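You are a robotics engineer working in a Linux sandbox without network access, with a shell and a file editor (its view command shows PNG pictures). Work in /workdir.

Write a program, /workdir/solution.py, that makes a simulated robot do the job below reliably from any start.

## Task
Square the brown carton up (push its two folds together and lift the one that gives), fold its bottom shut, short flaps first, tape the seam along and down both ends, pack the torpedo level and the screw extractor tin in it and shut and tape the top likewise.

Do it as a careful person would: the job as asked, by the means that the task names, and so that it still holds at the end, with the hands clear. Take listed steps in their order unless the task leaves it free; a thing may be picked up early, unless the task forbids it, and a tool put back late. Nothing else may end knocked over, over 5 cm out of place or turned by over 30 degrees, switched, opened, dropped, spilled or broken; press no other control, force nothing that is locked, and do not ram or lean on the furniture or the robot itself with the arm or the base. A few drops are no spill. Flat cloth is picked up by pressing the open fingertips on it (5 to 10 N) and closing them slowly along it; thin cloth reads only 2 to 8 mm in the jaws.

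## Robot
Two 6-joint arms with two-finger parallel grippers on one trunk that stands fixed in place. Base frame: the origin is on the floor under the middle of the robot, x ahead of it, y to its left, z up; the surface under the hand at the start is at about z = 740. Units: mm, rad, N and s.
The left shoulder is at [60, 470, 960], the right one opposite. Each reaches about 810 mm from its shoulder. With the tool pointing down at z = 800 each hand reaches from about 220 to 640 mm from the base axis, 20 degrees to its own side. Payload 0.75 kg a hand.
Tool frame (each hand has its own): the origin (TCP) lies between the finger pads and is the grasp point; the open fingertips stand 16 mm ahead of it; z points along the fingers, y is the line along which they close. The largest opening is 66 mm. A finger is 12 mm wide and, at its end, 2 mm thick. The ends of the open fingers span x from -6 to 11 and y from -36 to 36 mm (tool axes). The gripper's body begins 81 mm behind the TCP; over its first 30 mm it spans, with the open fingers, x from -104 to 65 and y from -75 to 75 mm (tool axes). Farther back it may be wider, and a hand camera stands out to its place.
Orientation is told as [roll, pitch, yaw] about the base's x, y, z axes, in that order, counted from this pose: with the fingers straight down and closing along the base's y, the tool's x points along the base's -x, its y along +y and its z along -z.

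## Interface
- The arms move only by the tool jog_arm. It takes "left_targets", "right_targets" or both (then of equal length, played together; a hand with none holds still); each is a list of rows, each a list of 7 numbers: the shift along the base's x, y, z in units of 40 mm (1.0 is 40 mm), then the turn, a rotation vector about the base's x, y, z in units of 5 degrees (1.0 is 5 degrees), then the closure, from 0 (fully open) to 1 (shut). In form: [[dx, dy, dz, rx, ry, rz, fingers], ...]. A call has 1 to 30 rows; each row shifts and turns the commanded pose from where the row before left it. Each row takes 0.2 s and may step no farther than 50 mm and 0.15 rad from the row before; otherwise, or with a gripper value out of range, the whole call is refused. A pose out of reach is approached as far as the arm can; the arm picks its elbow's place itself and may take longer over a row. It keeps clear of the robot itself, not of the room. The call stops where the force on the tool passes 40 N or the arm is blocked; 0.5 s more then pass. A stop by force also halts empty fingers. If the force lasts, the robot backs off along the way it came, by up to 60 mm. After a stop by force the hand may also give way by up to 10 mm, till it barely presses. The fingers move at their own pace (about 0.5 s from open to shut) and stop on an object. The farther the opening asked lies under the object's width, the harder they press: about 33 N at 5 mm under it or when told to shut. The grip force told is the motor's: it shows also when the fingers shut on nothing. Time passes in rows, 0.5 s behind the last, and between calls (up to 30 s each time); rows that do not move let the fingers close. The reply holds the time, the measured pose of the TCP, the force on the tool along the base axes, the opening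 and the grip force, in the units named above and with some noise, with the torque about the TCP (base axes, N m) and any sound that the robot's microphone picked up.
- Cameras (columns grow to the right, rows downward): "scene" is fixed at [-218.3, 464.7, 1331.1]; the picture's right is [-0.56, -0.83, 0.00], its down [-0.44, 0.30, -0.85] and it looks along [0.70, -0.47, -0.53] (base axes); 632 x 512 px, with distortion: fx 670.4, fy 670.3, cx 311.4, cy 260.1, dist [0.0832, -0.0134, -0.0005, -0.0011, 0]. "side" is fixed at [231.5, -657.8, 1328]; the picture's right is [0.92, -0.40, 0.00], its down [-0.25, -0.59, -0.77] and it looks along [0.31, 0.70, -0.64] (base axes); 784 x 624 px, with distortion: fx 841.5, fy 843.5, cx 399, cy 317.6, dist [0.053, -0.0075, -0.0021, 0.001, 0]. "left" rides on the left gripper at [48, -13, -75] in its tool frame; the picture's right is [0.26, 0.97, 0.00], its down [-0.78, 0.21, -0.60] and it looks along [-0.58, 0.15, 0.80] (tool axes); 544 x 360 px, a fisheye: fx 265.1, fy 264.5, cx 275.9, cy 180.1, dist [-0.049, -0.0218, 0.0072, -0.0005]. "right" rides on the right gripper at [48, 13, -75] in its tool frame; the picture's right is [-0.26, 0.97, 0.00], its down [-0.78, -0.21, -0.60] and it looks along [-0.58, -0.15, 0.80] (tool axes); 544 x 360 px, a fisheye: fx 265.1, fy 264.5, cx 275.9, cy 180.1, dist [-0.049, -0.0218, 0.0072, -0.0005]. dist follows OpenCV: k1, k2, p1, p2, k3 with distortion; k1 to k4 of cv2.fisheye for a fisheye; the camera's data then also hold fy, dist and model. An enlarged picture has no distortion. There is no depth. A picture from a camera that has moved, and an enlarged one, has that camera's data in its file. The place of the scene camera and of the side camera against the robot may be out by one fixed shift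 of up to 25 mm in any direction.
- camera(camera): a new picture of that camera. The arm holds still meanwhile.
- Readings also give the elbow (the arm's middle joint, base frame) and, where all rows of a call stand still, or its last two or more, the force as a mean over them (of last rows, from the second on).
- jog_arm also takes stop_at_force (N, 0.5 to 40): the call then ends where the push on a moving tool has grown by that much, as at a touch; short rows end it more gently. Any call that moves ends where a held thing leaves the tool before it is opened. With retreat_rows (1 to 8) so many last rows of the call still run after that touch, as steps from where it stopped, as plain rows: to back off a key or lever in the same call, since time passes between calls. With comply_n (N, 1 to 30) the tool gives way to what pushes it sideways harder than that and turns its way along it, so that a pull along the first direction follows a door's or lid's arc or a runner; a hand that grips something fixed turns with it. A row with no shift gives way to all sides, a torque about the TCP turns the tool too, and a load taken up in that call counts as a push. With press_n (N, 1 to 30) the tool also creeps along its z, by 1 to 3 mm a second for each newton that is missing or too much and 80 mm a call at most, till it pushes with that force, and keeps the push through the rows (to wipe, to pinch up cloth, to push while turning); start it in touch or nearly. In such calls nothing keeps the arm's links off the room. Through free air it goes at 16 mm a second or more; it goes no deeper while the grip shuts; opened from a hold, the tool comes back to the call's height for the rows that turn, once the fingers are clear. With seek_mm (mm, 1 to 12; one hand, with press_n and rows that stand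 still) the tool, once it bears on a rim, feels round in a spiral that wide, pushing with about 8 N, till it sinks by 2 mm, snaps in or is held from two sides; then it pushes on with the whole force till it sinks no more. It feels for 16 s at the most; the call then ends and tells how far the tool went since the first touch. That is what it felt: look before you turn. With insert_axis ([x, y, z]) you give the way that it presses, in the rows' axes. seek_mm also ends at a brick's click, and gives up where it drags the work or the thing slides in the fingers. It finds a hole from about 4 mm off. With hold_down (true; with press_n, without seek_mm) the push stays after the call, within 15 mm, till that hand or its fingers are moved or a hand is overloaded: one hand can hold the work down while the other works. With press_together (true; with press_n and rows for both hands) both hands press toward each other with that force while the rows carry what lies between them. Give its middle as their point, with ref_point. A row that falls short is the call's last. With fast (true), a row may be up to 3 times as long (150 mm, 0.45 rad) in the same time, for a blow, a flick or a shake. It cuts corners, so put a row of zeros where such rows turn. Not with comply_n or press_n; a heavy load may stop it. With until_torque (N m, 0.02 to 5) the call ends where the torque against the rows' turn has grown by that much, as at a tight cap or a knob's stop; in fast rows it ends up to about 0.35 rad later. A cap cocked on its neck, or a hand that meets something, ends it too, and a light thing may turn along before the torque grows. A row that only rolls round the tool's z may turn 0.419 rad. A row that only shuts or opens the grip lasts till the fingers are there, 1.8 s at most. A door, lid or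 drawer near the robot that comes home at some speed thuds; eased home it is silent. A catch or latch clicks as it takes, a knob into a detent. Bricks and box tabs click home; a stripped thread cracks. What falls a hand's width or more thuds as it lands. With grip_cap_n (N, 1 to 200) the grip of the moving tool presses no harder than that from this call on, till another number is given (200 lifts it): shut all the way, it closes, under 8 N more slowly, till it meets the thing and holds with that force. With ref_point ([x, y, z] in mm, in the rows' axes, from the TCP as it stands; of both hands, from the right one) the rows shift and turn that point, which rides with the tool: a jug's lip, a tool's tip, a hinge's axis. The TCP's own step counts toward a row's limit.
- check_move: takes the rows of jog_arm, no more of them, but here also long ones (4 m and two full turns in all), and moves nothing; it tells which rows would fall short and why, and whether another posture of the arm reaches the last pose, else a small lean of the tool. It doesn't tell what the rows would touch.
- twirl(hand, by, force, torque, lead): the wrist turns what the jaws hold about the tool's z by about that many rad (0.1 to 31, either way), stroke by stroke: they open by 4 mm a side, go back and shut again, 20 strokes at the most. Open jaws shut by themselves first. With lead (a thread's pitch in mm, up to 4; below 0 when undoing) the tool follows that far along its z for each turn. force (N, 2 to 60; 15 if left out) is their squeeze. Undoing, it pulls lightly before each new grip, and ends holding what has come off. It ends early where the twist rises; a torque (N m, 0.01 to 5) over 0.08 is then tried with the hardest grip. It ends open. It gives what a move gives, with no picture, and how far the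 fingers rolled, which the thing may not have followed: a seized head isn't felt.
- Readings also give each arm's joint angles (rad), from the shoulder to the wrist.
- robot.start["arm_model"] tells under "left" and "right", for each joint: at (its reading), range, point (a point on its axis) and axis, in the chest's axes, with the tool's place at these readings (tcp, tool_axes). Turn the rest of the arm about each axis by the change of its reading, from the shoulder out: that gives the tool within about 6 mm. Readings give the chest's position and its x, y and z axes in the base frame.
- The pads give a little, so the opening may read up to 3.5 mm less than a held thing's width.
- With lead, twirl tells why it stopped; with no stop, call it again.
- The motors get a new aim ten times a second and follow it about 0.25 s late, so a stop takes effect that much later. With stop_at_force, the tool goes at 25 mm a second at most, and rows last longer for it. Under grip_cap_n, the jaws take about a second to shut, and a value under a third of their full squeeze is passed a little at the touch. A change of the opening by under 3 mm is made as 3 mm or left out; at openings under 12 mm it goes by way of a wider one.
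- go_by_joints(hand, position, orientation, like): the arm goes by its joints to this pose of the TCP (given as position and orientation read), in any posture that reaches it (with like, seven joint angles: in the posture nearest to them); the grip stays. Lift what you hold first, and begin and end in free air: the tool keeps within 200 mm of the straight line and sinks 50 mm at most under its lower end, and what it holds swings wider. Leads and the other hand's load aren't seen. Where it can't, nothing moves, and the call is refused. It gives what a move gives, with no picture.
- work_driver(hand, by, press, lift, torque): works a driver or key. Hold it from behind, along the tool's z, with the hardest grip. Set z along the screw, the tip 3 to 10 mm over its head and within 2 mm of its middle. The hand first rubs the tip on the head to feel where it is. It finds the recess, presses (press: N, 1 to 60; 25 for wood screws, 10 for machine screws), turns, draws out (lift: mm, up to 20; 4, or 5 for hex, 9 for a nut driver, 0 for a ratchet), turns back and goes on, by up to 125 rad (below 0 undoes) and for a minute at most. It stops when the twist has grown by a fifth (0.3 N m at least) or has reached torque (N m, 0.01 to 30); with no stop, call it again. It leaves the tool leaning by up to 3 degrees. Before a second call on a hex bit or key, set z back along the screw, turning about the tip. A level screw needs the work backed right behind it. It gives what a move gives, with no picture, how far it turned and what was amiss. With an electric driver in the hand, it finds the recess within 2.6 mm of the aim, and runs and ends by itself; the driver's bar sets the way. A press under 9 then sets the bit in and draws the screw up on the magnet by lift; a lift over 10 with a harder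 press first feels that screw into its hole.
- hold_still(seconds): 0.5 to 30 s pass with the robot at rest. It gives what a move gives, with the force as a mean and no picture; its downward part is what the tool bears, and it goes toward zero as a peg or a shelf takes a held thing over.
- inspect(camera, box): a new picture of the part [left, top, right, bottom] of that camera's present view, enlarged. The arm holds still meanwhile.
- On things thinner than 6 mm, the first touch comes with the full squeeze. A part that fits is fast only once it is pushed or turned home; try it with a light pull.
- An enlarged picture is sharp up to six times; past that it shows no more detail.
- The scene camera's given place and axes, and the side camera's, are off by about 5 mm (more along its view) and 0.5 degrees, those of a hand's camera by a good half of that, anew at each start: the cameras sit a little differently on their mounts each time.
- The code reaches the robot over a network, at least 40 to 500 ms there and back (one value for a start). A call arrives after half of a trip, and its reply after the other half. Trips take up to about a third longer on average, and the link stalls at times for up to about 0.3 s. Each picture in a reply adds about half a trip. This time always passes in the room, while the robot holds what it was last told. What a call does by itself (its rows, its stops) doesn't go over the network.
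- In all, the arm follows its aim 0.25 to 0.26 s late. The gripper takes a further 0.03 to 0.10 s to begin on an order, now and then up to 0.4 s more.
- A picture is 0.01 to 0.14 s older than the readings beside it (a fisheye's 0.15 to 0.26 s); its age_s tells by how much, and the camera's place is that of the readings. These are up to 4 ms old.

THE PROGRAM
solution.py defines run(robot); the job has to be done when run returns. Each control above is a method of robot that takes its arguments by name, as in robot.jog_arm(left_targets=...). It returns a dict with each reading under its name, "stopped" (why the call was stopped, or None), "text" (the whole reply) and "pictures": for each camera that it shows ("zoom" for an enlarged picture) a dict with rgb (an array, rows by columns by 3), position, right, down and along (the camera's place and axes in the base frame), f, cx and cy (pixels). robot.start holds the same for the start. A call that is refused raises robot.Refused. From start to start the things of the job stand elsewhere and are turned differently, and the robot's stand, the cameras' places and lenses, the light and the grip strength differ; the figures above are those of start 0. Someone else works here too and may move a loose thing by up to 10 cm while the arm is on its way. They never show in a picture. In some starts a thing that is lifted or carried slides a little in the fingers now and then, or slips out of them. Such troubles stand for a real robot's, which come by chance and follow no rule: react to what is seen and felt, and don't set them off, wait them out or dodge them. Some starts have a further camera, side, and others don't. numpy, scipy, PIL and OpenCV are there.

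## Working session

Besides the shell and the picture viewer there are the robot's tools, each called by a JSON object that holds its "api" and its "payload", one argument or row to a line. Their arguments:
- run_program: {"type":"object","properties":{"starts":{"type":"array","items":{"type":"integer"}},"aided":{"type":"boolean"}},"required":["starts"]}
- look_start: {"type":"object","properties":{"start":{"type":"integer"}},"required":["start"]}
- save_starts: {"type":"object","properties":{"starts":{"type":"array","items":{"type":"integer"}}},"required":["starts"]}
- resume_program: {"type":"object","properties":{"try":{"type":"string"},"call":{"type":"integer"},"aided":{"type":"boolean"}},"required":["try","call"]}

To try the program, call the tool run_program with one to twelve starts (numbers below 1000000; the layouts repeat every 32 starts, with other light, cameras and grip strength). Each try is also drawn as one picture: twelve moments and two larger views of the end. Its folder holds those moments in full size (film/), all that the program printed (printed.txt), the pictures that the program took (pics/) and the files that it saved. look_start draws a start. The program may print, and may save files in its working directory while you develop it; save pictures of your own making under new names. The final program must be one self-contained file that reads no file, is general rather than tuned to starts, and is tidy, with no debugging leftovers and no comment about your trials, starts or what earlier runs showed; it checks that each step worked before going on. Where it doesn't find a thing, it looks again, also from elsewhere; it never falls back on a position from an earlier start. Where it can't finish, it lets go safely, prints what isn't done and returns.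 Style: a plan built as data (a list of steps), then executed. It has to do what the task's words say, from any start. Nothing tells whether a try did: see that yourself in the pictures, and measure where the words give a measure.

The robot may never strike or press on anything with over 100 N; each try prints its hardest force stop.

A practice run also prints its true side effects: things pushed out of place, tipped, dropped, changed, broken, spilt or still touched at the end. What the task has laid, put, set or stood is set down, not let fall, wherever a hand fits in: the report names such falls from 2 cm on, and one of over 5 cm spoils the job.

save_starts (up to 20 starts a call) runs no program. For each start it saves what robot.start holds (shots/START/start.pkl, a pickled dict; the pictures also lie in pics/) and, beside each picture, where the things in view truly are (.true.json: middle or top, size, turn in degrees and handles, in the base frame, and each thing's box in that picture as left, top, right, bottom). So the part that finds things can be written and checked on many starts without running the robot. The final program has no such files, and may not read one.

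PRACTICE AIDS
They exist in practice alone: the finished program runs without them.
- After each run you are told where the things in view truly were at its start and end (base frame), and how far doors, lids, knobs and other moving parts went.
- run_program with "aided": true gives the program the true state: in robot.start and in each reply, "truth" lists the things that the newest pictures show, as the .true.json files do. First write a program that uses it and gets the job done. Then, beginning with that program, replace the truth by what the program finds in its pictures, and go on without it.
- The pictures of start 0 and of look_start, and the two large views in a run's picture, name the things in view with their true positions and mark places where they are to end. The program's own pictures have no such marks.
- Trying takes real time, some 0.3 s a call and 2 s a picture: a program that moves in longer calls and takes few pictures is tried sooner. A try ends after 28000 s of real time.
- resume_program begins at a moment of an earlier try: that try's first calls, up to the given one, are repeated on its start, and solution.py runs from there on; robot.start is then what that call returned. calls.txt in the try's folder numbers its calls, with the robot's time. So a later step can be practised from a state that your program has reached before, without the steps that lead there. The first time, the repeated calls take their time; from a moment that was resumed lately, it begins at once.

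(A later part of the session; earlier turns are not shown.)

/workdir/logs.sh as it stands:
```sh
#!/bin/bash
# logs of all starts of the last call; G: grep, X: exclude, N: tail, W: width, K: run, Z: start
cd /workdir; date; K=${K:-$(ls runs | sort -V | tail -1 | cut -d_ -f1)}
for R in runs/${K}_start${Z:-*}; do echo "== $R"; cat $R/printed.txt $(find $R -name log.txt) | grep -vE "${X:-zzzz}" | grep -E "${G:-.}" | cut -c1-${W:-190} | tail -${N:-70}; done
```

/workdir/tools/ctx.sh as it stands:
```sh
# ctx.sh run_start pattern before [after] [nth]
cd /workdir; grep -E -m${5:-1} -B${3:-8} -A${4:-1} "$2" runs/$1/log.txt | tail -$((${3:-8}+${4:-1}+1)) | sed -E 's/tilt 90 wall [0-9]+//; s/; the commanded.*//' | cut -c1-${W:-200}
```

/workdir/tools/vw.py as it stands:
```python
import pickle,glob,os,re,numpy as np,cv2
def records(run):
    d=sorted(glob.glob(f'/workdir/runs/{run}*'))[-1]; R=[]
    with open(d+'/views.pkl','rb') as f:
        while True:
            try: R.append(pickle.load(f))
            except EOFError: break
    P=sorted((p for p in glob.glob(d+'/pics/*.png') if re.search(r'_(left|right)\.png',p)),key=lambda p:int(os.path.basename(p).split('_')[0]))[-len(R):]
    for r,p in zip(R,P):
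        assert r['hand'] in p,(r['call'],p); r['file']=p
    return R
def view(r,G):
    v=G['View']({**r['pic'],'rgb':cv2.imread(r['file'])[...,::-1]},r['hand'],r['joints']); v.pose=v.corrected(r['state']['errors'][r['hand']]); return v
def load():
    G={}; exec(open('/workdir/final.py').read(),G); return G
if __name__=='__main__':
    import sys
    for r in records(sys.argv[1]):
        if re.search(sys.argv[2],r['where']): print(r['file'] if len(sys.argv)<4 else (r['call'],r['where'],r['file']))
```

{"api": "run_program", "payload": {
  "starts": [4,5,8,9,10,12,14,16],
  "aided": true
}}

```text
start 4: the program ran to its end; ended at 931 s after 482 calls; force stops 0; side effects: none; picture: runs/072_start4/film.png
truly, at the start (base frame, mm): brown carton middle [389.0, -195.0, 742.0], turned -93.0 degrees; torpedo level middle [278.0, 67.0, 759.0], turned -41.0 degrees; brown carton inside top [344.0, -193.0, 828.0], turned -93.0 degrees; screw extractor tin middle [540.0, 95.0, 755.0], turned 148.0 degrees; brown carton back wall middle [380.0, -365.0, 752.0], turned to 178.0 degrees (shut 90.0, open 0.0); brown carton left wall middle [391.0, -160.0, 749.0], turned to 2.0 degrees (shut 90.0, open 0.0); brown carton back top flap middle [474.0, -369.0, 752.0], turned to 0.0 degrees (shut 90.0, open 0.0); brown carton front top flap middle [483.0, -200.0, 742.0], turned to 0.0 degrees (shut 90.0, open 0.0); brown carton left top flap middle [481.0, -164.0, 749.0], turned to 0.0 degrees (shut 90.0, open 0.0); brown carton back bottom flap middle [287.0, -360.0, 752.0], turned to 0.0 degrees (shut 90.0, open 0.0); brown carton front bottom flap middle [295.0, -190.0, 742.0], turned to 0.0 degrees (shut 90.0, open 0.0); brown carton left bottom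 flap middle [301.0, -155.0, 749.0], turned to 0.0 degrees (shut 90.0, open 0.0); red tape gun middle [481.0, -548.0, 769.0], turned -13.0 degrees; leaflet middle [799.0, -223.0, 873.0], turned -92.0 degrees
truly, at the end (base frame, mm): brown carton middle [451.0, -33.0, 792.0], turned -26.0 degrees; brown carton back top flap middle [391.0, -149.0, 843.0], turned to 90.1 degrees (shut 90.0, open 0.0); brown carton back wall middle [372.0, -188.0, 792.0], turned to 88.6 degrees (shut 90.0, open 0.0); brown carton right top flap middle [483.0, -144.0, 839.0], turned to 90.0 degrees (shut 90.0, open 0.0); brown carton left top flap middle [340.0, -77.0, 839.0], turned to 90.0 degrees (shut 90.0, open 0.0); brown carton front top flap middle [433.0, -72.0, 843.0], turned to 90.3 degrees (shut 90.0, open 0.0); brown carton right wall middle [521.0, -163.0, 792.0], turned to 91.4 degrees (shut 90.0, open 0.0); brown carton left wall middle [302.0, -58.0, 792.0], turned to 91.4 degrees (shut 90.0, open 0.0); red tape gun middle [482.0, -551.0, 769.0], turned -13.0 degrees
truly, parts that move: brown carton back wall turns from 90 (shut) to 0 (open) degrees: 178 at the start, 45 to 178 on the way, 88.6 at the end; brown carton left wall turns from 90 (shut) to 0 (open) degrees: 2 at the start, 2 to 135 on the way, 91.4 at the end; brown carton back top flap turns from 90 (shut) to 0 (open) degrees: 0 at the start, -1 to 90.3 on the way, 90.1 at the end; brown carton front top flap turns from 90 (shut) to 0 (open) degrees: 0 at the start, -1.3 to 90.3 on the way, 90.3 at the end; brown carton left top flap turns from 90 (shut) to 0 (open) degrees: 0 at the start, 0 to 125.1 on the way, 90 at the end; brown carton back bottom flap turns from 90 (shut) to 0 (open) degrees: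 0 at the start, 0 to 90.3 on the way, 90 at the end; brown carton front bottom flap turns from 90 (shut) to 0 (open) degrees: 0 at the start, 0 to 90.3 on the way, 90 at the end; brown carton left bottom flap turns from 90 (shut) to 0 (open) degrees: 0 at the start, 0 to 127.4 on the way, 89.8 at the end

start 5: the program ran to its end; ended at 297 s after 157 calls; force stops 4, the hardest at 40 N; side effects: none; picture: runs/072_start5/film.png
truly, at the start (base frame, mm): brown carton middle [365.0, -68.0, 742.0], turned -104.0 degrees; torpedo level middle [439.0, 254.0, 759.0], turned 108.0 degrees; brown carton inside top [322.0, -57.0, 828.0], turned -104.0 degrees; screw extractor tin middle [275.0, 212.0, 755.0], turned 144.0 degrees; brown carton back wall middle [324.0, -233.0, 752.0], turned to 178.0 degrees (shut 90.0, open 0.0); brown carton back bottom flap middle [233.0, -210.0, 752.0], turned to 0.0 degrees (shut 90.0, open 0.0); brown carton left wall middle [374.0, -34.0, 749.0], turned to 2.0 degrees (shut 90.0, open 0.0); brown carton front bottom flap middle [274.0, -45.0, 742.0], turned to 0.0 degrees (shut 90.0, open 0.0); brown carton left bottom flap middle [287.0, -12.0, 749.0], turned to 0.0 degrees (shut 90.0, open 0.0); brown carton back top flap middle [415.0, -256.0, 752.0], turned to 0.0 degrees (shut 90.0, open 0.0); brown carton front top flap middle [457.0, -91.0, 742.0], turned to 0.0 degrees (shut 90.0, open 0.0); brown carton left top flap middle [461.0, -56.0, 749.0], turned to 0.0 degrees (shut 90.0, open 0.0); leaflet middle [682.0, -158.0, 873.0], turned -98.0 degrees
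truly, at the end (base frame, mm): brown carton middle [396.0, -66.0, 742.0], turned -97.0 degrees; torpedo level middle [551.0, 399.0, 759.0], turned 179.0 degrees; brown carton inside top [351.0, -60.0, 828.0], turned -97.0 degrees; screw extractor tin middle [545.0, 328.0, 755.0], turned 179.0 degrees; brown carton right wall middle [371.0, -270.0, 745.0], turned to 2.0 degrees (shut 90.0, open 0.0); brown carton back wall middle [375.0, -234.0, 752.0], turned to 178.0 degrees (shut 90.0, open 0.0); brown carton right top flap middle [461.0, -280.0, 745.0], turned to 0.9 degrees (shut 90.0, open 0.0); brown carton back top flap middle [469.0, -246.0, 752.0], turned to -0.7 degrees (shut 90.0, open 0.0); brown carton back bottom flap middle [282.0, -223.0, 752.0], turned to -0.7 degrees (shut 90.0, open 0.0); red tape gun middle [507.0, -571.0, 769.0], turned 11.0 degrees; leaflet middle [682.0, -158.0, 873.0], turned -98.0 degrees; brown carton front top flap middle [489.0, -77.0, 742.0], turned to 0.8 degrees (shut 90.0, open 0.0); brown carton front bottom flap middle [303.0, -55.0, 742.0], turned to 0.4 degrees (shut 90.0, open 0.0); brown carton left wall middle [400.0, -31.0, 749.0], turned to 2.0 degrees (shut 90.0, open 0.0); brown carton left top flap middle [489.0, -42.0, 749.0], turned to -0.4 degrees (shut 90.0, open 0.0); brown carton left bottom flap middle [311.0, -20.0, 749.0], turned to -0.1 degrees (shut 90.0, open 0.0)
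truly, parts that move: brown carton back wall turns from 90 (shut) to 0 (open) degrees: 178 at the start, 178 to 178 on the way, 178 at the end; brown carton back bottom flap turns from 90 (shut) to 0 (open) degrees: 0 at the start, -0.8 to 0 on the way, -0.7 at the end; brown carton left wall turns from 90 (shut) to 0 (open) degrees: 2 at the start, 2 to 2 on the way, 2 at the end; brown carton front bottom flap turns from 90 (shut) to 0 (open) degrees: 0 at the start, 0 to 0.9 on the way, 0.4 at the end; brown carton left bottom flap turns from 90 (shut) to 0 (open) degrees: 0 at the start, -0.6 to 0.2 on the way, -0.1 at the end; brown carton back top flap turns from 90 (shut) to 0 (open) degrees: 0 at the start, -0.7 to 0.1 on the way, -0.7 at the end; brown carton front top flap turns from 90 (shut) to 0 (open) degrees: 0 at the start, 0 to 1.1 on the way, 0.8 at the end; brown carton left top flap turns from 90 (shut) to 0 (open) degrees: 0 at the start, -0.8 to 0 on the way, -0.4 at the end

start 8: the program ran to its end; ended at 1008 s after 485 calls; force stops 0; side effects: none; picture: runs/072_start8/film.png
truly, at the start (base frame, mm): brown carton middle [455.0, -105.0, 742.0], turned -94.0 degrees; torpedo level middle [411.0, 160.0, 759.0], turned 34.0 degrees; brown carton inside top [411.0, -102.0, 828.0], turned -94.0 degrees; screw extractor tin middle [650.0, 223.0, 755.0], turned 102.0 degrees; brown carton back bottom flap middle [351.0, -269.0, 752.0], turned to 0.0 degrees (shut 90.0, open 0.0); brown carton front bottom flap middle [362.0, -99.0, 742.0], turned to 0.0 degrees (shut 90.0, open 0.0); brown carton back wall middle [445.0, -275.0, 752.0], turned to 178.0 degrees (shut 90.0, open 0.0); brown carton left bottom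 flap middle [368.0, -64.0, 749.0], turned to 0.0 degrees (shut 90.0, open 0.0); brown carton left wall middle [458.0, -70.0, 749.0], turned to 2.0 degrees (shut 90.0, open 0.0); brown carton right bottom flap middle [353.0, -304.0, 745.0], turned to -0.0 degrees (shut 90.0, open 0.0); brown carton right wall middle [442.0, -310.0, 745.0], turned to 2.0 degrees (shut 90.0, open 0.0); brown carton back top flap middle [538.0, -281.0, 752.0], turned to 0.0 degrees (shut 90.0, open 0.0); brown carton front top flap middle [549.0, -111.0, 742.0], turned to 0.0 degrees (shut 90.0, open 0.0); brown carton left top flap middle [547.0, -76.0, 749.0], turned to 0.0 degrees (shut 90.0, open 0.0); brown carton right top flap middle [532.0, -315.0, 745.0], turned to -0.0 degrees (shut 90.0, open 0.0); red tape gun middle [478.0, -534.0, 769.0], turned -1.0 degrees
truly, at the end (base frame, mm): brown carton middle [446.0, -34.0, 792.0], turned -27.0 degrees; brown carton back top flap middle [393.0, -153.0, 843.0], turned to 90.1 degrees (shut 90.0, open 0.0); brown carton back wall middle [374.0, -192.0, 792.0], turned to 92.3 degrees (shut 90.0, open 0.0); brown carton right top flap middle [480.0, -150.0, 839.0], turned to 90.2 degrees (shut 90.0, open 0.0); brown carton left top flap middle [340.0, -76.0, 839.0], turned to 90.0 degrees (shut 90.0, open 0.0); brown carton front top flap middle [427.0, -73.0, 843.0], turned to 90.3 degrees (shut 90.0, open 0.0); brown carton right wall middle [519.0, -168.0, 792.0], turned to 87.7 degrees (shut 90.0, open 0.0); brown carton back bottom flap middle [393.0, -153.0, 742.0], turned to 90.0 degrees (shut 90.0, open 0.0); red tape gun middle [478.0, -536.0, 769.0], turned -1.0 degrees; brown carton left wall middle [301.0, -59.0, 792.0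], turned to 87.7 degrees (shut 90.0, open 0.0)
truly, parts that move: brown carton back bottom flap turns from 90 (shut) to 0 (open) degrees: 0 at the start, 0 to 90.3 on the way, 90 at the end; brown carton front bottom flap turns from 90 (shut) to 0 (open) degrees: 0 at the start, 0 to 90.3 on the way, 90 at the end; brown carton back wall turns from 90 (shut) to 0 (open) degrees: 178 at the start, 45 to 178 on the way, 92.3 at the end; brown carton left bottom flap turns from 90 (shut) to 0 (open) degrees: 0 at the start, 0 to 126.5 on the way, 89.8 at the end; brown carton left wall turns from 90 (shut) to 0 (open) degrees: 2 at the start, 2 to 135 on the way, 87.7 at the end; brown carton right bottom flap turns from 90 (shut) to 0 (open) degrees: -0 at the start, -0 to 161.8 on the way, 89.8 at the end; brown carton right wall turns from 90 (shut) to 0 (open) degrees: 2 at the start, 2 to 135 on the way, 87.7 at the end; brown carton back top flap turns from 90 (shut) to 0 (open) degrees: 0 at the start, -2 to 90.3 on the way, 90.1 at the end

start 9: the program ran to its end; ended at 915 s after 417 calls; force stops 0; side effects: none; picture: runs/072_start9/film.png
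truly, at the start (base frame, mm): brown carton middle [475.0, -65.0, 742.0], turned -75.0 degrees; torpedo level middle [426.0, 240.0, 759.0], turned -152.0 degrees; brown carton inside top [432.0, -77.0, 828.0], turned -75.0 degrees; screw extractor tin middle [624.0, 194.0, 755.0], turned 46.0 degrees; brown carton left bottom flap middle [379.0, -54.0, 749.0], turned to 0.0 degrees (shut 90.0, open 0.0); brown carton front bottom flap middle [385.0, -89.0, 742.0], turned to 0.0 degrees (shut 90.0, open 0.0); brown carton left wall middle [466.0, -31.0, 749.0], turned to 2.0 degrees (shut 90.0, open 0.0); brown carton back bottom flap middle [428.0, -253.0, 752.0], turned to 0.0 degrees (shut 90.0, open 0.0); brown carton back wall middle [518.0, -230.0, 752.0], turned to 178.0 degrees (shut 90.0, open 0.0); brown carton left top flap middle [553.0, -8.0, 749.0], turned to 0.0 degrees (shut 90.0, open 0.0); brown carton front top flap middle [566.0, -41.0, 742.0], turned to 0.0 degrees (shut 90.0, open 0.0)
truly, at the end (base frame, mm): brown carton middle [448.0, -27.0, 792.0], turned -24.0 degrees; brown carton back top flap middle [391.0, -145.0, 843.0], turned to 90.1 degrees (shut 90.0, open 0.0); brown carton back wall middle [374.0, -184.0, 792.0], turned to 88.5 degrees (shut 90.0, open 0.0); brown carton right top flap middle [483.0, -136.0, 839.0], turned to 90.1 degrees (shut 90.0, open 0.0); brown carton left top flap middle [338.0, -75.0, 839.0], turned to 90.0 degrees (shut 90.0, open 0.0); brown carton front top flap middle [431.0, -67.0, 843.0], turned to 90.3 degrees (shut 90.0, open 0.0); red tape gun middle [504.0, -482.0, 769.0], turned 27.0 degrees; brown carton left wall middle [299.0, -57.0, 792.0], turned to 91.5 degrees (shut 90.0, open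 0.0)
truly, parts that move: brown carton left bottom flap turns from 90 (shut) to 0 (open) degrees: 0 at the start, 0 to 125.2 on the way, 89.8 at the end; brown carton front bottom flap turns from 90 (shut) to 0 (open) degrees: 0 at the start, -1.5 to 90.3 on the way, 90 at the end; brown carton left wall turns from 90 (shut) to 0 (open) degrees: 2 at the start, 2 to 135 on the way, 91.5 at the end; brown carton back bottom flap turns from 90 (shut) to 0 (open) degrees: 0 at the start, -1.6 to 90.3 on the way, 90 at the end; brown carton back wall turns from 90 (shut) to 0 (open) degrees: 178 at the start, 45 to 178 on the way, 88.5 at the end; brown carton left top flap turns from 90 (shut) to 0 (open) degrees: 0 at the start, 0 to 124.6 on the way, 90 at the end; brown carton front top flap turns from 90 (shut) to 0 (open) degrees: 0 at the start, -1.3 to 90.3 on the way, 90.3 at the end; brown carton back top flap turns from 90 (shut) to 0 (open) degrees: -0 at the start, -0.7 to 90.3 on the way, 90.1 at the end

start 10: the program ran to its end; ended at 818 s after 389 calls; force stops 1, the hardest at 40 N; side effects: none; picture: runs/072_start10/film.png
truly, at the start (base frame, mm): brown carton middle [370.0, -215.0, 742.0], turned -90.0 degrees; torpedo level middle [317.0, 5.0, 759.0], turned -19.0 degrees; brown carton inside top [325.0, -215.0, 828.0], turned -90.0 degrees; screw extractor tin middle [534.0, -29.0, 755.0], turned 50.0 degrees; brown carton back top flap middle [464.0, -385.0, 752.0], turned to 0.0 degrees (shut 90.0, open 0.0); brown carton back wall middle [370.0, -385.0, 752.0], turned to 178.0 degrees (shut 90.0, open 0.0); brown carton left wall middle [370.0, -180.0, 749.0], turned to 2.0 degrees (shut 90.0, open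 0.0); brown carton right top flap middle [460.0, -420.0, 745.0], turned to -0.0 degrees (shut 90.0, open 0.0); brown carton right wall middle [370.0, -420.0, 745.0], turned to 2.0 degrees (shut 90.0, open 0.0); brown carton left bottom flap middle [280.0, -180.0, 749.0], turned to 0.0 degrees (shut 90.0, open 0.0); brown carton left top flap middle [460.0, -180.0, 749.0], turned to 0.0 degrees (shut 90.0, open 0.0); brown carton back bottom flap middle [276.0, -385.0, 752.0], turned to 0.0 degrees (shut 90.0, open 0.0); brown carton right bottom flap middle [280.0, -420.0, 745.0], turned to -0.0 degrees (shut 90.0, open 0.0); brown carton front bottom flap middle [276.0, -215.0, 742.0], turned to 0.0 degrees (shut 90.0, open 0.0); brown carton front top flap middle [464.0, -215.0, 742.0], turned to 0.0 degrees (shut 90.0, open 0.0); red tape gun middle [413.0, -663.0, 769.0], turned 5.0 degrees
truly, at the end (base frame, mm): brown carton middle [350.0, -192.0, 876.0], turned -26.0 degrees; torpedo level middle [540.0, 401.0, 759.0], turned 0.0 degrees; brown carton inside top [388.0, -115.0, 921.0], turned -26.0 degrees; screw extractor tin middle [532.0, 330.0, 755.0], turned -1.0 degrees; brown carton right bottom flap middle [457.0, -150.0, 923.0], turned to 90.2 degrees (shut 90.0, open 0.0); brown carton left bottom flap middle [317.0, -78.0, 923.0], turned to 90.0 degrees (shut 90.0, open 0.0); brown carton right wall middle [496.0, -168.0, 876.0], turned to 91.4 degrees (shut 90.0, open 0.0); brown carton left wall middle [277.0, -59.0, 876.0], turned to 91.4 degrees (shut 90.0, open 0.0); brown carton front bottom flap middle [369.0, -154.0, 927.0], turned to 90.2 degrees (shut 90.0, open 0.0); brown carton back bottom flap middle [404.0, -73.0, 927.0], turned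 to 90.3 degrees (shut 90.0, open 0.0); brown carton right top flap middle [496.0, -168.0, 787.0], turned to -0.0 degrees (shut 90.0, open 0.0); brown carton back wall middle [423.0, -35.0, 876.0], turned to 88.6 degrees (shut 90.0, open 0.0); brown carton left top flap middle [277.0, -59.0, 787.0], turned to 0.0 degrees (shut 90.0, open 0.0); brown carton front top flap middle [350.0, -193.0, 783.0], turned to -0.8 degrees (shut 90.0, open 0.0); brown carton back top flap middle [423.0, -36.0, 783.0], turned to 2.1 degrees (shut 90.0, open 0.0); leaflet middle [759.0, -280.0, 873.0], turned -90.0 degrees
truly, parts that move: brown carton back top flap turns from 90 (shut) to 0 (open) degrees: 0 at the start, -0.9 to 5.5 on the way, 2.1 at the end; brown carton back wall turns from 90 (shut) to 0 (open) degrees: 178 at the start, 45 to 178 on the way, 88.6 at the end; brown carton left wall turns from 90 (shut) to 0 (open) degrees: 2 at the start, 2 to 135 on the way, 91.4 at the end; brown carton right top flap turns from 90 (shut) to 0 (open) degrees: -0 at the start, -0 to -0 on the way, -0 at the end; brown carton right wall turns from 90 (shut) to 0 (open) degrees: 2 at the start, 2 to 135 on the way, 91.4 at the end; brown carton left bottom flap turns from 90 (shut) to 0 (open) degrees: 0 at the start, 0 to 135.6 on the way, 90 at the end; brown carton left top flap turns from 90 (shut) to 0 (open) degrees: 0 at the start, 0 to 0 on the way, 0 at the end; brown carton back bottom flap turns from 90 (shut) to 0 (open) degrees: 0 at the start, -1.5 to 90.3 on the way, 90.3 at the end

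start 12: the program ran to its end; ended at 766 s after 406 calls; force stops 0; side effects: none; picture: runs/072_start12/film.png
truly, at the start (base frame, mm): brown carton middle [429.0, -99.0, 742.0], turned -97.0 degrees; torpedo level middle [390.0, 160.0, 759.0], turned -95.0 degrees; brown carton inside top [385.0, -93.0, 828.0], turned -97.0 degrees; screw extractor tin middle [630.0, 112.0, 755.0], turned 15.0 degrees; brown carton left bottom flap middle [344.0, -52.0, 749.0], turned to 0.0 degrees (shut 90.0, open 0.0); brown carton front bottom flap middle [336.0, -86.0, 742.0], turned to 0.0 degrees (shut 90.0, open 0.0); brown carton back bottom flap middle [314.0, -255.0, 752.0], turned to 0.0 degrees (shut 90.0, open 0.0); brown carton left wall middle [433.0, -64.0, 749.0], turned to 2.0 degrees (shut 90.0, open 0.0); brown carton back wall middle [407.0, -267.0, 752.0], turned to 178.0 degrees (shut 90.0, open 0.0); brown carton left top flap middle [523.0, -75.0, 749.0], turned to 0.0 degrees (shut 90.0, open 0.0); brown carton front top flap middle [522.0, -111.0, 742.0], turned to 0.0 degrees (shut 90.0, open 0.0); brown carton back top flap middle [500.0, -279.0, 752.0], turned to 0.0 degrees (shut 90.0, open 0.0)
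truly, at the end (base frame, mm): brown carton middle [447.0, -37.0, 792.0], turned -26.0 degrees; brown carton back top flap middle [387.0, -153.0, 843.0], turned to 90.1 degrees (shut 90.0, open 0.0); brown carton back wall middle [368.0, -192.0, 792.0], turned to 89.0 degrees (shut 90.0, open 0.0); brown carton right top flap middle [479.0, -148.0, 839.0], turned to 90.0 degrees (shut 90.0, open 0.0); brown carton left top flap middle [337.0, -80.0, 839.0], turned to 90.0 degrees (shut 90.0, open 0.0); brown carton front top flap middle [428.0, -76.0, 843.0], turned to 90.3 degrees (shut 90.0, open 0.0); brown carton right wall middle [517.0, -168.0, 792.0], turned to 91.0 degrees (shut 90.0, open 0.0); brown carton left wall middle [298.0, -61.0, 792.0], turned to 91.0 degrees (shut 90.0, open 0.0); red tape gun middle [526.0, -555.0, 769.0], turned 14.0 degrees
truly, parts that move: brown carton left bottom flap turns from 90 (shut) to 0 (open) degrees: 0 at the start, 0 to 133.8 on the way, 89.8 at the end; brown carton front bottom flap turns from 90 (shut) to 0 (open) degrees: 0 at the start, 0 to 90.4 on the way, 90 at the end; brown carton back bottom flap turns from 90 (shut) to 0 (open) degrees: 0 at the start, 0 to 90.3 on the way, 90 at the end; brown carton left wall turns from 90 (shut) to 0 (open) degrees: 2 at the start, 2 to 135 on the way, 91 at the end; brown carton back wall turns from 90 (shut) to 0 (open) degrees: 178 at the start, 45 to 178 on the way, 89 at the end; brown carton left top flap turns from 90 (shut) to 0 (open) degrees: 0 at the start, 0 to 128.4 on the way, 90 at the end; brown carton front top flap turns from 90 (shut) to 0 (open) degrees: 0 at the start, -2.1 to 90.3 on the way, 90.3 at the end; brown carton back top flap turns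 from 90 (shut) to 0 (open) degrees: 0 at the start, -0.4 to 90.3 on the way, 90.1 at the end

start 14: the program ran to its end; ended at 986 s after 467 calls; force stops 0; side effects: none; picture: runs/072_start14/film.png
truly, at the start (base frame, mm): brown carton middle [295.0, -70.0, 742.0], turned -85.0 degrees; torpedo level middle [466.0, 81.0, 759.0], turned -95.0 degrees; brown carton inside top [251.0, -74.0, 828.0], turned -85.0 degrees; screw extractor tin middle [569.0, 10.0, 755.0], turned 102.0 degrees; brown carton back wall middle [311.0, -239.0, 752.0], turned to 178.0 degrees (shut 90.0, open 0.0); brown carton back top flap middle [405.0, -230.0, 752.0], turned to 0.0 degrees (shut 90.0, open 0.0); brown carton right wall middle [315.0, -274.0, 745.0], turned to 2.0 degrees (shut 90.0, open 0.0); brown carton right top flap middle [404.0, -265.0, 745.0], turned to -0.0 degrees (shut 90.0, open 0.0); brown carton left top flap middle [381.0, -26.0, 749.0], turned to 0.0 degrees (shut 90.0, open 0.0); brown carton back bottom flap middle [218.0, -248.0, 752.0], turned to 0.0 degrees (shut 90.0, open 0.0); brown carton left wall middle [292.0, -35.0, 749.0], turned to 2.0 degrees (shut 90.0, open 0.0); brown carton right bottom flap middle [225.0, -282.0, 745.0], turned to -0.0 degrees (shut 90.0, open 0.0); brown carton front top flap middle [388.0, -61.0, 742.0], turned to 0.0 degrees (shut 90.0, open 0.0); brown carton left bottom flap middle [202.0, -43.0, 749.0], turned to 0.0 degrees (shut 90.0, open 0.0); brown carton front bottom flap middle [202.0, -78.0, 742.0], turned to 0.0 degrees (shut 90.0, open 0.0); leaflet middle [724.0, -292.0, 873.0], turned -79.0 degrees
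truly, at the end (base frame, mm): brown carton middle [350.0, -181.0, 876.0], turned -25.0 degrees; torpedo level middle [452.0, 402.0, 759.0], turned 0.0 degrees; brown carton inside top [386.0, -103.0, 921.0], turned -25.0 degrees; screw extractor tin middle [543.0, 332.0, 755.0], turned -179.0 degrees; brown carton right bottom flap middle [457.0, -136.0, 923.0], turned to 90.1 degrees (shut 90.0, open 0.0); brown carton left bottom flap middle [315.0, -69.0, 923.0], turned to 90.0 degrees (shut 90.0, open 0.0); brown carton right wall middle [496.0, -154.0, 876.0], turned to 90.3 degrees (shut 90.0, open 0.0); brown carton left wall middle [275.0, -51.0, 876.0], turned to 90.3 degrees (shut 90.0, open 0.0); brown carton front bottom flap middle [368.0, -142.0, 927.0], turned to 90.2 degrees (shut 90.0, open 0.0); brown carton back bottom flap middle [404.0, -63.0, 927.0], turned to 90.3 degrees (shut 90.0, open 0.0); brown carton right top flap middle [496.0, -154.0, 787.0], turned to 0.0 degrees (shut 90.0, open 0.0); brown carton back wall middle [422.0, -23.0, 876.0], turned to 89.7 degrees (shut 90.0, open 0.0); brown carton left top flap middle [275.0, -51.0, 787.0], turned to -0.0 degrees (shut 90.0, open 0.0); brown carton front top flap middle [350.0, -181.0, 783.0], turned to -0.1 degrees (shut 90.0, open 0.0); leaflet middle [724.0, -292.0, 873.0], turned -79.0 degrees; red tape gun middle [517.0, -572.0, 769.0], turned 11.0 degrees
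truly, parts that move: brown carton back wall turns from 90 (shut) to 0 (open) degrees: 178 at the start, 45 to 178 on the way, 89.7 at the end; brown carton back top flap turns from 90 (shut) to 0 (open) degrees: 0 at the start, -1.6 to 3.8 on the way, 1.3 at the end; brown carton right wall turns from 90 (shut) to 0 (open) degrees: 2 at the start, 2 to 135 on the way, 90.3 at the end; brown carton right top flap turns from 90 (shut) to 0 (open) degrees: -0 at the start, -0 to -0 on the way, 0 at the end; brown carton left top flap turns from 90 (shut) to 0 (open) degrees: 0 at the start, 0 to 0 on the way, -0 at the end; brown carton back bottom flap turns from 90 (shut) to 0 (open) degrees: 0 at the start, -0.2 to 90.4 on the way, 90.3 at the end; brown carton left wall turns from 90 (shut) to 0 (open) degrees: 2 at the start, 2 to 135 on the way, 90.3 at the end; brown carton right bottom flap turns from 90 (shut) to 0 (open) degrees: -0 at the start, -0 to 159.8 on the way, 90.1 at the end

start 16: the program ran to its end; ended at 1017 s after 483 calls; force stops 0; side effects: none; picture: runs/072_start16/film.png
truly, at the start (base frame, mm): brown carton middle [441.0, -201.0, 742.0], turned -109.0 degrees; torpedo level middle [378.0, 178.0, 759.0], turned 112.0 degrees; brown carton inside top [399.0, -186.0, 828.0], turned -109.0 degrees; screw extractor tin middle [664.0, 112.0, 755.0], turned -4.0 degrees; brown carton back wall middle [386.0, -362.0, 752.0], turned to 178.0 degrees (shut 90.0, open 0.0); brown carton back bottom flap middle [297.0, -331.0, 752.0], turned to 0.0 degrees (shut 90.0, open 0.0); brown carton left wall middle [453.0, -168.0, 749.0], turned to 2.0 degrees (shut 90.0, open 0.0); brown carton back top flap middle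 [475.0, -392.0, 752.0], turned to 0.0 degrees (shut 90.0, open 0.0); brown carton front bottom flap middle [352.0, -171.0, 742.0], turned to 0.0 degrees (shut 90.0, open 0.0); brown carton front top flap middle [530.0, -231.0, 742.0], turned to 0.0 degrees (shut 90.0, open 0.0); brown carton left bottom flap middle [367.0, -139.0, 749.0], turned to 0.0 degrees (shut 90.0, open 0.0); brown carton left top flap middle [538.0, -197.0, 749.0], turned to 0.0 degrees (shut 90.0, open 0.0); leaflet middle [706.0, -253.0, 873.0], turned -103.0 degrees; red tape gun middle [450.0, -638.0, 769.0], turned 24.0 degrees
truly, at the end (base frame, mm): brown carton middle [440.0, -32.0, 792.0], turned -26.0 degrees; brown carton back top flap middle [380.0, -148.0, 843.0], turned to 90.1 degrees (shut 90.0, open 0.0); brown carton back wall middle [361.0, -187.0, 792.0], turned to 88.6 degrees (shut 90.0, open 0.0); brown carton right top flap middle [472.0, -142.0, 839.0], turned to 90.1 degrees (shut 90.0, open 0.0); brown carton left top flap middle [329.0, -76.0, 839.0], turned to 90.0 degrees (shut 90.0, open 0.0); brown carton front top flap middle [422.0, -71.0, 843.0], turned to 90.3 degrees (shut 90.0, open 0.0); brown carton left wall middle [291.0, -57.0, 792.0], turned to 91.4 degrees (shut 90.0, open 0.0); leaflet middle [713.0, -250.0, 873.0], turned -102.0 degrees; red tape gun middle [449.0, -641.0, 769.0], turned 24.0 degrees
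truly, parts that move: brown carton back wall turns from 90 (shut) to 0 (open) degrees: 178 at the start, 45 to 178 on the way, 88.6 at the end; brown carton back bottom flap turns from 90 (shut) to 0 (open) degrees: 0 at the start, 0 to 90.3 on the way, 90 at the end; brown carton left wall turns from 90 (shut) to 0 (open) degrees: 2 at the start, 2 to 135 on the way, 91.4 at the end; brown carton back top flap turns from 90 (shut) to 0 (open) degrees: 0 at the start, -1.3 to 90.3 on the way, 90.1 at the end; brown carton front bottom flap turns from 90 (shut) to 0 (open) degrees: 0 at the start, 0 to 90.3 on the way, 90 at the end; brown carton front top flap turns from 90 (shut) to 0 (open) degrees: 0 at the start, -1 to 90.3 on the way, 90.3 at the end; brown carton left bottom flap turns from 90 (shut) to 0 (open) degrees: 0 at the start, 0 to 126.2 on the way, 89.8 at the end; brown carton left top flap turns from 90 (shut) to 0 (open) degrees: 0 at the start, 0 to 125.9 on the way, 90 at the end
```

```bash
cd /workdir; G='TROUBLE|CHECK|END|CRASH|HALT|  tape|RUMM|Not done|Trouble' N=30 W=170 ./logs.sh
```

```text
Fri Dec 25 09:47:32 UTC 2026
== runs/072_start10
TROUBLE the tape gun is not found twice in one place
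Trouble in the step 'slide the tape gun to its stand': the tape gun is not found twice in one place
TROUBLE stopped in row 4 (left hand): the force on the tool passed its limit at 40 N (the readings are from after the stop); the
Trouble in the step 'square the carton up': stopped in row 4 (left hand): the force on the tool passed its limit at 40 N (the readings are from after the stop); the comma
  tape left .###########
  tape right ####.#######
  tape left ##.
  tape right ###
CHECK FAILED
Trouble in the step 'lay the tape gun down and check the bottom's tape': the check shows that it has not worked
  tape left .###########
  tape right ####.#######
  tape left ##.
  tape right ###
CHECK FAILED
Trouble in the step 'lay the tape gun down and check the bottom's tape': the check shows that it has not worked
  tape left .###########
  tape right ############
  tape left ##.
  tape right ###
CHECK FAILED
HALT
END t=817/912 troubles 5
== runs/072_start12
  tape left #.##########
  tape right #####.######
  tape left ###
  tape right ###
  see swivel:2/stands_at:1 (400 -110 63 -2 86 90 70 90) share 0.56 [0.63 0.46] n 126 RUMMAGED 0.57
  tape left ############
  tape right ###.#.######
  tape left ###
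  tape right ###
END t=766/833 troubles 0
== runs/072_start14
  tape left .###########
  tape right ####.#######
  tape left ##.
  tape right ###
CHECK FAILED
Trouble in the step 'lay the tape gun down and check the bottom's tape': the check shows that it has not worked
  tape left ..##########
  tape right ####.#######
  tape left ##.
  tape right ###
CHECK FAILED
Trouble in the step 'lay the tape gun down and check the bottom's tape': the check shows that it has not worked
  tape left ..##########
  tape right ####.#######
  tape left ##.
  tape right ###
CHECK FAILED
Trouble in the step 'lay the tape gun down and check the bottom's tape': the check shows that it has not worked
TROUBLE stopped in row 5 (right hand): the held thing left the tool; the commanded pose is now the measured one
Trouble in the step 'tape the bottom': stopped in row 5 (right hand): the held thing left the tool; the commanded pose is now the measured one
  tape left .###########
  tape right ####.#######
  tape left ##.
  tape right ###
CHECK FAILED
HALT
END t=986/1105 troubles 5
== runs/072_start16
  tape left ############
  tape right #####.######
  tape left ##.
  tape right ###
CHECK FAILED
Trouble in the step 'lay the tape gun down and check the bottom's tape': the check shows that it has not worked
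  tape left .###########
  tape right #####.######
  tape left ###
  tape right ###
  tape left ############
  tape right ##.#..######
  tape left ###
  tape right ###
END t=1017/1050 troubles 1
== runs/072_start4
  tape left .###########
  tape right ####.#######
  tape left ##.
  tape right ###
CHECK FAILED
Trouble in the step 'lay the tape gun down and check the bottom's tape': the check shows that it has not worked
  tape left .###########
  tape right ############
  tape left ###
  tape right ###
  tape left ############
  tape right ##.#.#######
  tape left ###
  tape right ###
END t=931/985 troubles 1
== runs/072_start5
TROUBLE stopped in row 11 (right hand): the force on the tool passed its limit at 40 N (the readings are from after the stop); t
Trouble in the step 'square the carton up': stopped in row 11 (right hand): the force on the tool passed its limit at 40 N (the readings are from after the stop); the com
TROUBLE stopped in row 11 (right hand): the force on the tool passed its limit at 40 N (the readings are from after the stop); t
Trouble in the step 'square the carton up': stopped in row 11 (right hand): the force on the tool passed its limit at 40 N (the readings are from after the stop); the com
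TROUBLE stopped in row 10 (right hand): the force on the tool passed its limit at 40 N (the readings are from after the stop); t
Trouble in the step 'square the carton up': stopped in row 10 (right hand): the force on the tool passed its limit at 40 N (the readings are from after the stop); the com
TROUBLE stopped in row 11 (right hand): the force on the tool passed its limit at 40 N (the readings are from after the stop); t
Trouble in the step 'square the carton up': stopped in row 11 (right hand): the force on the tool passed its limit at 40 N (the readings are from after the stop); the com
Not done: square the carton up; stand the carton bottom up; fold the bottom's short flaps; turn the carton to tape its bottom; fold the bottom's long flaps; take the tape
END t=297/284 troubles 4
== runs/072_start8
  see is_square:1 (408 -123 1 6 0 0 0 0) share 0.93 [0.98 0.87] n 223 RUMMAGED 0.44
  tape left ..##########
  tape right ####.#######
  tape left ###
  tape right ###
  see swivel:2/stands_at:1 (386 -95 62 1 88 84 89 81) share 0.58 [0.68 0.47] n 130 RUMMAGED 0.58
  tape left ############
  tape right ############
  tape left #.#
  tape right ###
CHECK FAILED
Trouble in the step 'lay the tape gun down and check the top's tape': the check shows that it has not worked
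  tape left ############
  tape right ####.#######
  tape left ###
  tape right ###
END t=1007/1096 troubles 1
== runs/072_start9
  tape left ############
  tape right ############
  tape left ###
  tape right ###
  tape left ############
  tape right ###.########
  tape left ###
  tape right ###
END t=914/913 troubles 0
```

```bash
cd /workdir; tools/ctx.sh 072_start5 TROUBLE 16 1 1; echo; tools/ctx.sh 072_start10 TROUBLE 22 1 1 | grep -E "find|again|TROU"; echo;  tools/ctx.sh 072_start10 TROUBLE 8 1 2
```

```text
m lies_ready:1 #68 | r(380 -176 975) e(0 4 2) F(-1 -1 -8) w66 | l(380 331 1042) e(0 1 2) F(9 -4 3) w66
  see lies_ready:1 (398 -79 0 88 0 0 0 0) share 0.94 [0.99 0.89] n 187
   true (398 -80) 0 z742 tilt 0 wall 2 bottom 0 ? 0 0 top 0 ? 0 0 #70
STEP 5 square the carton up t=123/137
m square:33 #71 | l(392 79 796) e(-5 3 -6) F(3 -1 4) w0 | r(395 -374 824) e(-1 -2 5) F(11 5 -5) w66
m square:33 #72 | l(401 76 803) e(4 -1 2) F(-7 3 2) w0 | r(397 -371 820) e(0 0 1) F(-10 -3 3) w66
m square:33 #73 | l(394 77 799) e(-4 0 -3) F(5 -2 2) w0
m square:33 #74 | l(400 77 754) e(2 0 5) F(-8 8 10) w0 | r(397 -373 770) e(1 -1 1) F(0 0 4) w66
m square:33 #75 | l(404 64 755) e(6 2 5) F(-6 13 9) w0 | r(397 -338 768) e(1 -12 -1) F(-10 -19 9) w66
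m square:33 #76 | r(398 -328 838) e(1 -21 -6)(-3 1 0) F(-4 -22 -8) w66
m square:33 #77 | r(396 -372 768) e(0 -1 -1) F(10 6 -8) w66
m square:33 #78 | l(398 78 799) e(1 1 -2) F(8 -8 -9) w0 | r(397 -367 817) e(1 1 1) F(-2 -3 -8) w66
m square:33 #79 | l(396 75 755) e(-1 -2 5) F(-7 9 9) w0 | r(394 -368 768) e(-2 0 2) F(-3 -2 5) w66
m square:33 #80 | l(400 62 755) e(3 1 5) F(-7 12 10) w0 | r(397 -336 766) e(0 -14 0) F(-12 -22 10) w66
m square:33 #81 | r(397 -328 836) e(1 -22 -7)(-4 1 0) F(-4 -24 -7) w66
m square:33 #82 | r(412 -313 893) e(16 -150 -33)(-6 0 -1) F(5 3 2) w66 TEXT stopped in row 11 (right hand): the force on the tool passed its limit at 40 N (the readings are from after th
TROUBLE stopped in row 11 (right hand): the force on the tool passed its limit at 40 N (the readings are from after the stop); t
   true (411 -50) 1 z779 tilt 17 wall 2 bottom 0 ? 0 0 top 0 0 0 0 #83

  find e gun (570 -698) 5 w22 ['0.72/561', '0.35/197'] err (0 -1) 0.1 tilt 0
  find e gun (566 -696) 5 w22 ['0.63/51', '0.96/24'] err (-3 1) -0.3 tilt 0
  again e gun (10 -3 -1) 0.66/42 err (7 -2) -1.1 tilt 0
  find e gun (567 -696) 5 w22 ['0.60/51', '1.00/26'] err (-3 1) -0.3 tilt 0
  again e gun (11 -4 -1) 0.66/42 err (8 -3) -1.2 tilt 0
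  find e gun (567 -696) 5 w22 ['0.61/51', '1.00/26'] err (-3 1) -0.3 tilt 0
  again e gun (9 -3 -1) 0.69/44 err (6 -3) -1.1 tilt 0
  find e gun (567 -696) 5 w22 ['0.58/50', '1.00/26'] err (-3 1) -0.3 tilt 0
  again e gun (9 -4 -1) 0.70/45 err (6 -3) -1.3 tilt 0
TROUBLE the tape gun is not found twice in one place

m lies_ready:1 #105 | r(382 -176 976) e(2 4 2) F(0 -1 -8) w66 | l(377 331 1043) e(-3 1 3) F(12 -5 4) w66
  see lies_ready:1 (404 -92 0 88 0 0 0 0) share 0.92 [0.97 0.86] n 203
   true (404 -93) 0 z742 tilt 0 wall 2 bottom 0 0 0 0 top 0 0 0 0 #107
STEP 5 square the carton up t=174/192
m square:33 #108 | l(399 68 796) e(-4 4 -5) F(2 0 4) w0 | r(403 -387 822) e(-2 -2 3) F(9 4 -5) w66
m square:33 #109 | l(405 64 802) e(2 0 1) F(-10 6 4) w0 | r(405 -384 820) e(0 1 1) F(-9 -4 3) w66
m square:33 #110 | l(403 64 756) e(0 0 7) F(-14 13 16) w0 | r(403 -386 769) e(-2 -2 0) F(-7 -2 4) w66
m square:33 #111 | l(408 54 759) e(5 5 9) F(4 -4 0) w0 | r(406 -373 771) e(1 -35 1) F(3 2 -1) w66 TEXT stopped in row 4 (left hand): the force on the tool passed its limit at 40 N (the readings are fr
TROUBLE stopped in row 4 (left hand): the force on the tool passed its limit at 40 N (the readings are from after the stop); the
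   true (404 -93) 0 z742 tilt 0 wall 2 bottom 0 0 0 0 top 0 0 0 0 #112
```

```bash
cd /workdir; for s in 10 14 12; do echo == $s; awk '/^STEP 11/{c++} c==1' runs/072_start$s/log.txt | awk '/^STEP 12/{exit} {print}' | grep -E "^m tape|gun " | sed -E 's/^m tape:[0-9]+ #[0-9]+ \| //; s/ w2[0-9]//; s/TEXT //' | cut -c1-120 | tail -n +4; done
```

```text
== 10
  gun (1 0 -3 39) 0.66/53 -> inhand (-5 0 38)(0 -11 0)
r(574 -205 1058) e(-4 -2 -1) F(2 2 1)
r(570 -199 1056) e(2 0 -3) F(15 5 -2)
r(541 -178 1048) e(-14 14 -11)(0 1 3) F(23 3 -2)
r(543 -172 1095) e(-13 20 -5)(0 1 4) F(6 -1 -13) heard: rip
r(540 -169 1146) e(-16 23 5)(2 2 2) F(-16 -8 -12) heard: rip
r(533 -176 1131) e(5 3 -5) F(19 6 3)
r(525 -180 1124) e(-3 -2 2) F(12 4 16) heard: rip
r(439 -138 1115) e(-10 1 -3) F(11 5 11) heard: rip, rip
l(268 -33 1005) e(0 -4 -3) F(4 -15 0) w66
l(393 2 992) e(2 2 3) F(-15 13 -3) w66
l(384 -30 949) e(-3 0 10) F(6 -5 9) w66
l(382 -31 949) e(-5 -1 10) F(-1 0 30) w66
r(141 9 1055) e(-15 2 -14)(-3 1 3) F(3 -13 -6) heard: rip
r(125 19 1079) e(-7 0 11)(-1 -1 2) F(4 -13 -6)
r(133 17 1050) e(1 -1 -1) F(0 2 1)
r(161 6 1047) e(16 -6 -4)(0 0 -3) F(-11 17 -5) heard: rip
r(162 1 1003) e(17 -11 -6)(0 0 -4) F(-9 3 2)
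r(211 -19 1055) e(8 -3 3) F(-5 14 -1) heard: snap
r(158 10 1178) e(-1 4 2) F(2 -13 -12)
l(386 -32 991) e(-1 -3 -8) F(-1 0 -7) w66
l(380 331 1054) e(0 1 14) F(12 -5 2) w66
== 14
  gun (0 0 2 55) 0.74/56 -> inhand (0 0 -17)(0 5 0)
r(567 -196 1060) e(-2 -4 0) F(4 2 3)
r(561 -186 1057) e(1 2 -2) F(20 6 4)
r(538 -171 1048) e(-8 10 -12)(-1 1 3) F(30 5 1)
r(536 -168 1107) e(-11 13 5)(0 -1 4) F(-15 -14 -18) heard: rip
r(527 -159 1146) e(-20 22 4)(1 1 3) F(-8 -4 -15) heard: rip WARN {'right beyond': 5}
r(523 -164 1132) e(5 3 -6) F(28 13 9)
r(517 -173 1124) e(-1 -5 0) F(18 7 20) heard: rip
r(430 -131 1115) e(-8 0 -4) F(14 7 15) heard: rip, rip
l(271 -32 1002) e(0 -2 -7) F(3 -15 0) w66
l(382 14 995) e(3 4 5) F(-14 10 -2) w66
l(372 -20 950) e(-4 -1 10) F(4 -4 10) w66
l(370 -21 949) e(-6 -3 10) F(2 -3 31) w66
r(124 8 1055) e(-16 1 -14)(-3 0 3) F(5 -15 -6)
r(108 17 1081) e(-8 -1 12)(-1 -1 3) F(6 -16 -7)
r(119 16 1051) e(2 -3 0) F(-1 0 0)
r(145 7 1044) e(15 -5 -7) F(-11 16 -4) heard: rip
r(145 3 1002) e(15 -9 -7)(0 0 -3) F(-10 6 2)
r(196 -17 1052) e(7 -2 -1) F(-6 18 1)
r(144 11 1176) e(0 5 0) F(3 -18 -15) heard: snap
l(373 -21 992) e(-3 -2 -7) F(-2 0 -7) w66
l(382 331 1053) e(2 1 13) F(12 -7 4) w66
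== 12
  gun (-2 0 0 51) 0.61/46 -> inhand (2 0 -5)(0 1 0)
r(581 -205 1061) e(-3 -2 -1) F(2 2 1)
r(577 -197 1055) e(2 1 -7) F(22 6 1)
r(550 -180 1053) e(-12 11 -8)(-1 1 3) F(30 3 0)
r(548 -175 1115) e(-13 16 11)(1 -1 3) F(-15 -11 -15) heard: rip
r(543 -169 1158) e(-19 23 14)(2 1 3) F(-6 -2 -12) heard: rip WARN {'right beyond': 4}
r(538 -177 1139) e(5 2 -1) F(25 9 8)
r(530 -179 1127) e(-4 -1 1) F(17 4 18) heard: rip
r(447 -139 1119) e(-7 1 -2) F(13 4 14) heard: rip, rip
l(272 -32 1003) e(1 -2 -6) F(5 -16 -1) w66
l(398 2 995) e(3 2 6)(0 3 0) F(-16 12 -2) w66
l(387 -29 948) e(-5 0 9) F(-6 5 9) w66
l(386 -32 948) e(-7 -3 8) F(10 -9 35) w66
r(139 6 1059) e(-17 3 -11)(-3 0 3) F(4 -14 -6) heard: rip
r(124 15 1083) e(-10 0 13)(-1 -2 3) F(5 -14 -7)
r(134 12 1052) e(1 -3 1) F(-2 0 1)
r(158 4 1044) e(12 -4 -7) F(-10 18 -4) heard: rip
r(159 0 1003) e(12 -8 -6) F(-10 4 1) heard: rip
r(210 -21 1053) e(5 -1 -1) F(-6 15 -1)
r(161 7 1179) e(0 7 1) F(1 -15 -13) heard: snap
l(392 -32 989) e(0 -3 -10) F(2 -2 -7) w66
l(380 332 1055) e(0 2 15) F(13 -6 4) w66
```

```bash
cd /workdir; cat tools/ears.py | head -40; python3 tools/ears.py 072_start10 072_start14 072_start4 072_start8
```

```text
import sys; sys.path.insert(0,'/workdir/tools')
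from vw import *
G=load(); globals().update({k:G[k] for k in ('at','carry','rz','Job','placed_carton','fit','BROWN','heading','place','TABLE','SHUT')})
def unrolled(views,rim):
    out=[]
    for v in views:
        s=1 if v.hand=='left' else -1
        t,x=np.meshgrid(np.arange(-130,105,1.0),np.arange(-90,91,1.0),indexing='ij')
        P=np.stack([x,s*np.minimum(123.7+t,123.7),6-np.maximum(t,0)],-1)
        px=v.pixels(carry(rim,P)); im=np.stack([v.sample(v.rgb[...,c],px,0) for c in range(3)],-1)
        im=np.ascontiguousarray(np.clip(im*230,0,255).astype(np.uint8)[...,::-1])
        for k in range(0,101,20): cv2.line(im,(0,130+k),(12,130+k),(0,255,255),1)
        out.append(im)
    return np.hstack(out)
if __name__=='__main__':
    ims=[]
    for run in sys.argv[1:]:
        R=[r for r in records(run) if 'taped' in r['where']]
        for a,b in zip(R[::2],R[1::2]):
            V=[view(a,G),view(b,G)]; S=a['state']; c=S['carton']
            f=fit(V,lambda v:placed_carton(S['height'],*v),[*place(c)[:2],heading(c),0,*SHUT],[20,20,6,3,3,3,3,3],BROWN,inner=0.3)
            im=unrolled(V,at(*f.values[:2],TABLE+S['height'])@rz(f.values[2]))
            cv2.putText(im,'%s %d %.2f'%(run,S['index'],f.share),(15,12),0,0.45,(0,255,255),1); ims.append(im)
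    n=min(4,len(ims)); ims+=[0*ims[0]]*(-len(ims)%n)
    M=np.vstack([np.hstack(ims[i:i+n]) for i in range(0,len(ims),n)])
    cv2.imwrite('/tmp/m.png',cv2.resize(M,None,fx=1.6,fy=1.6) if n<3 else M)
```

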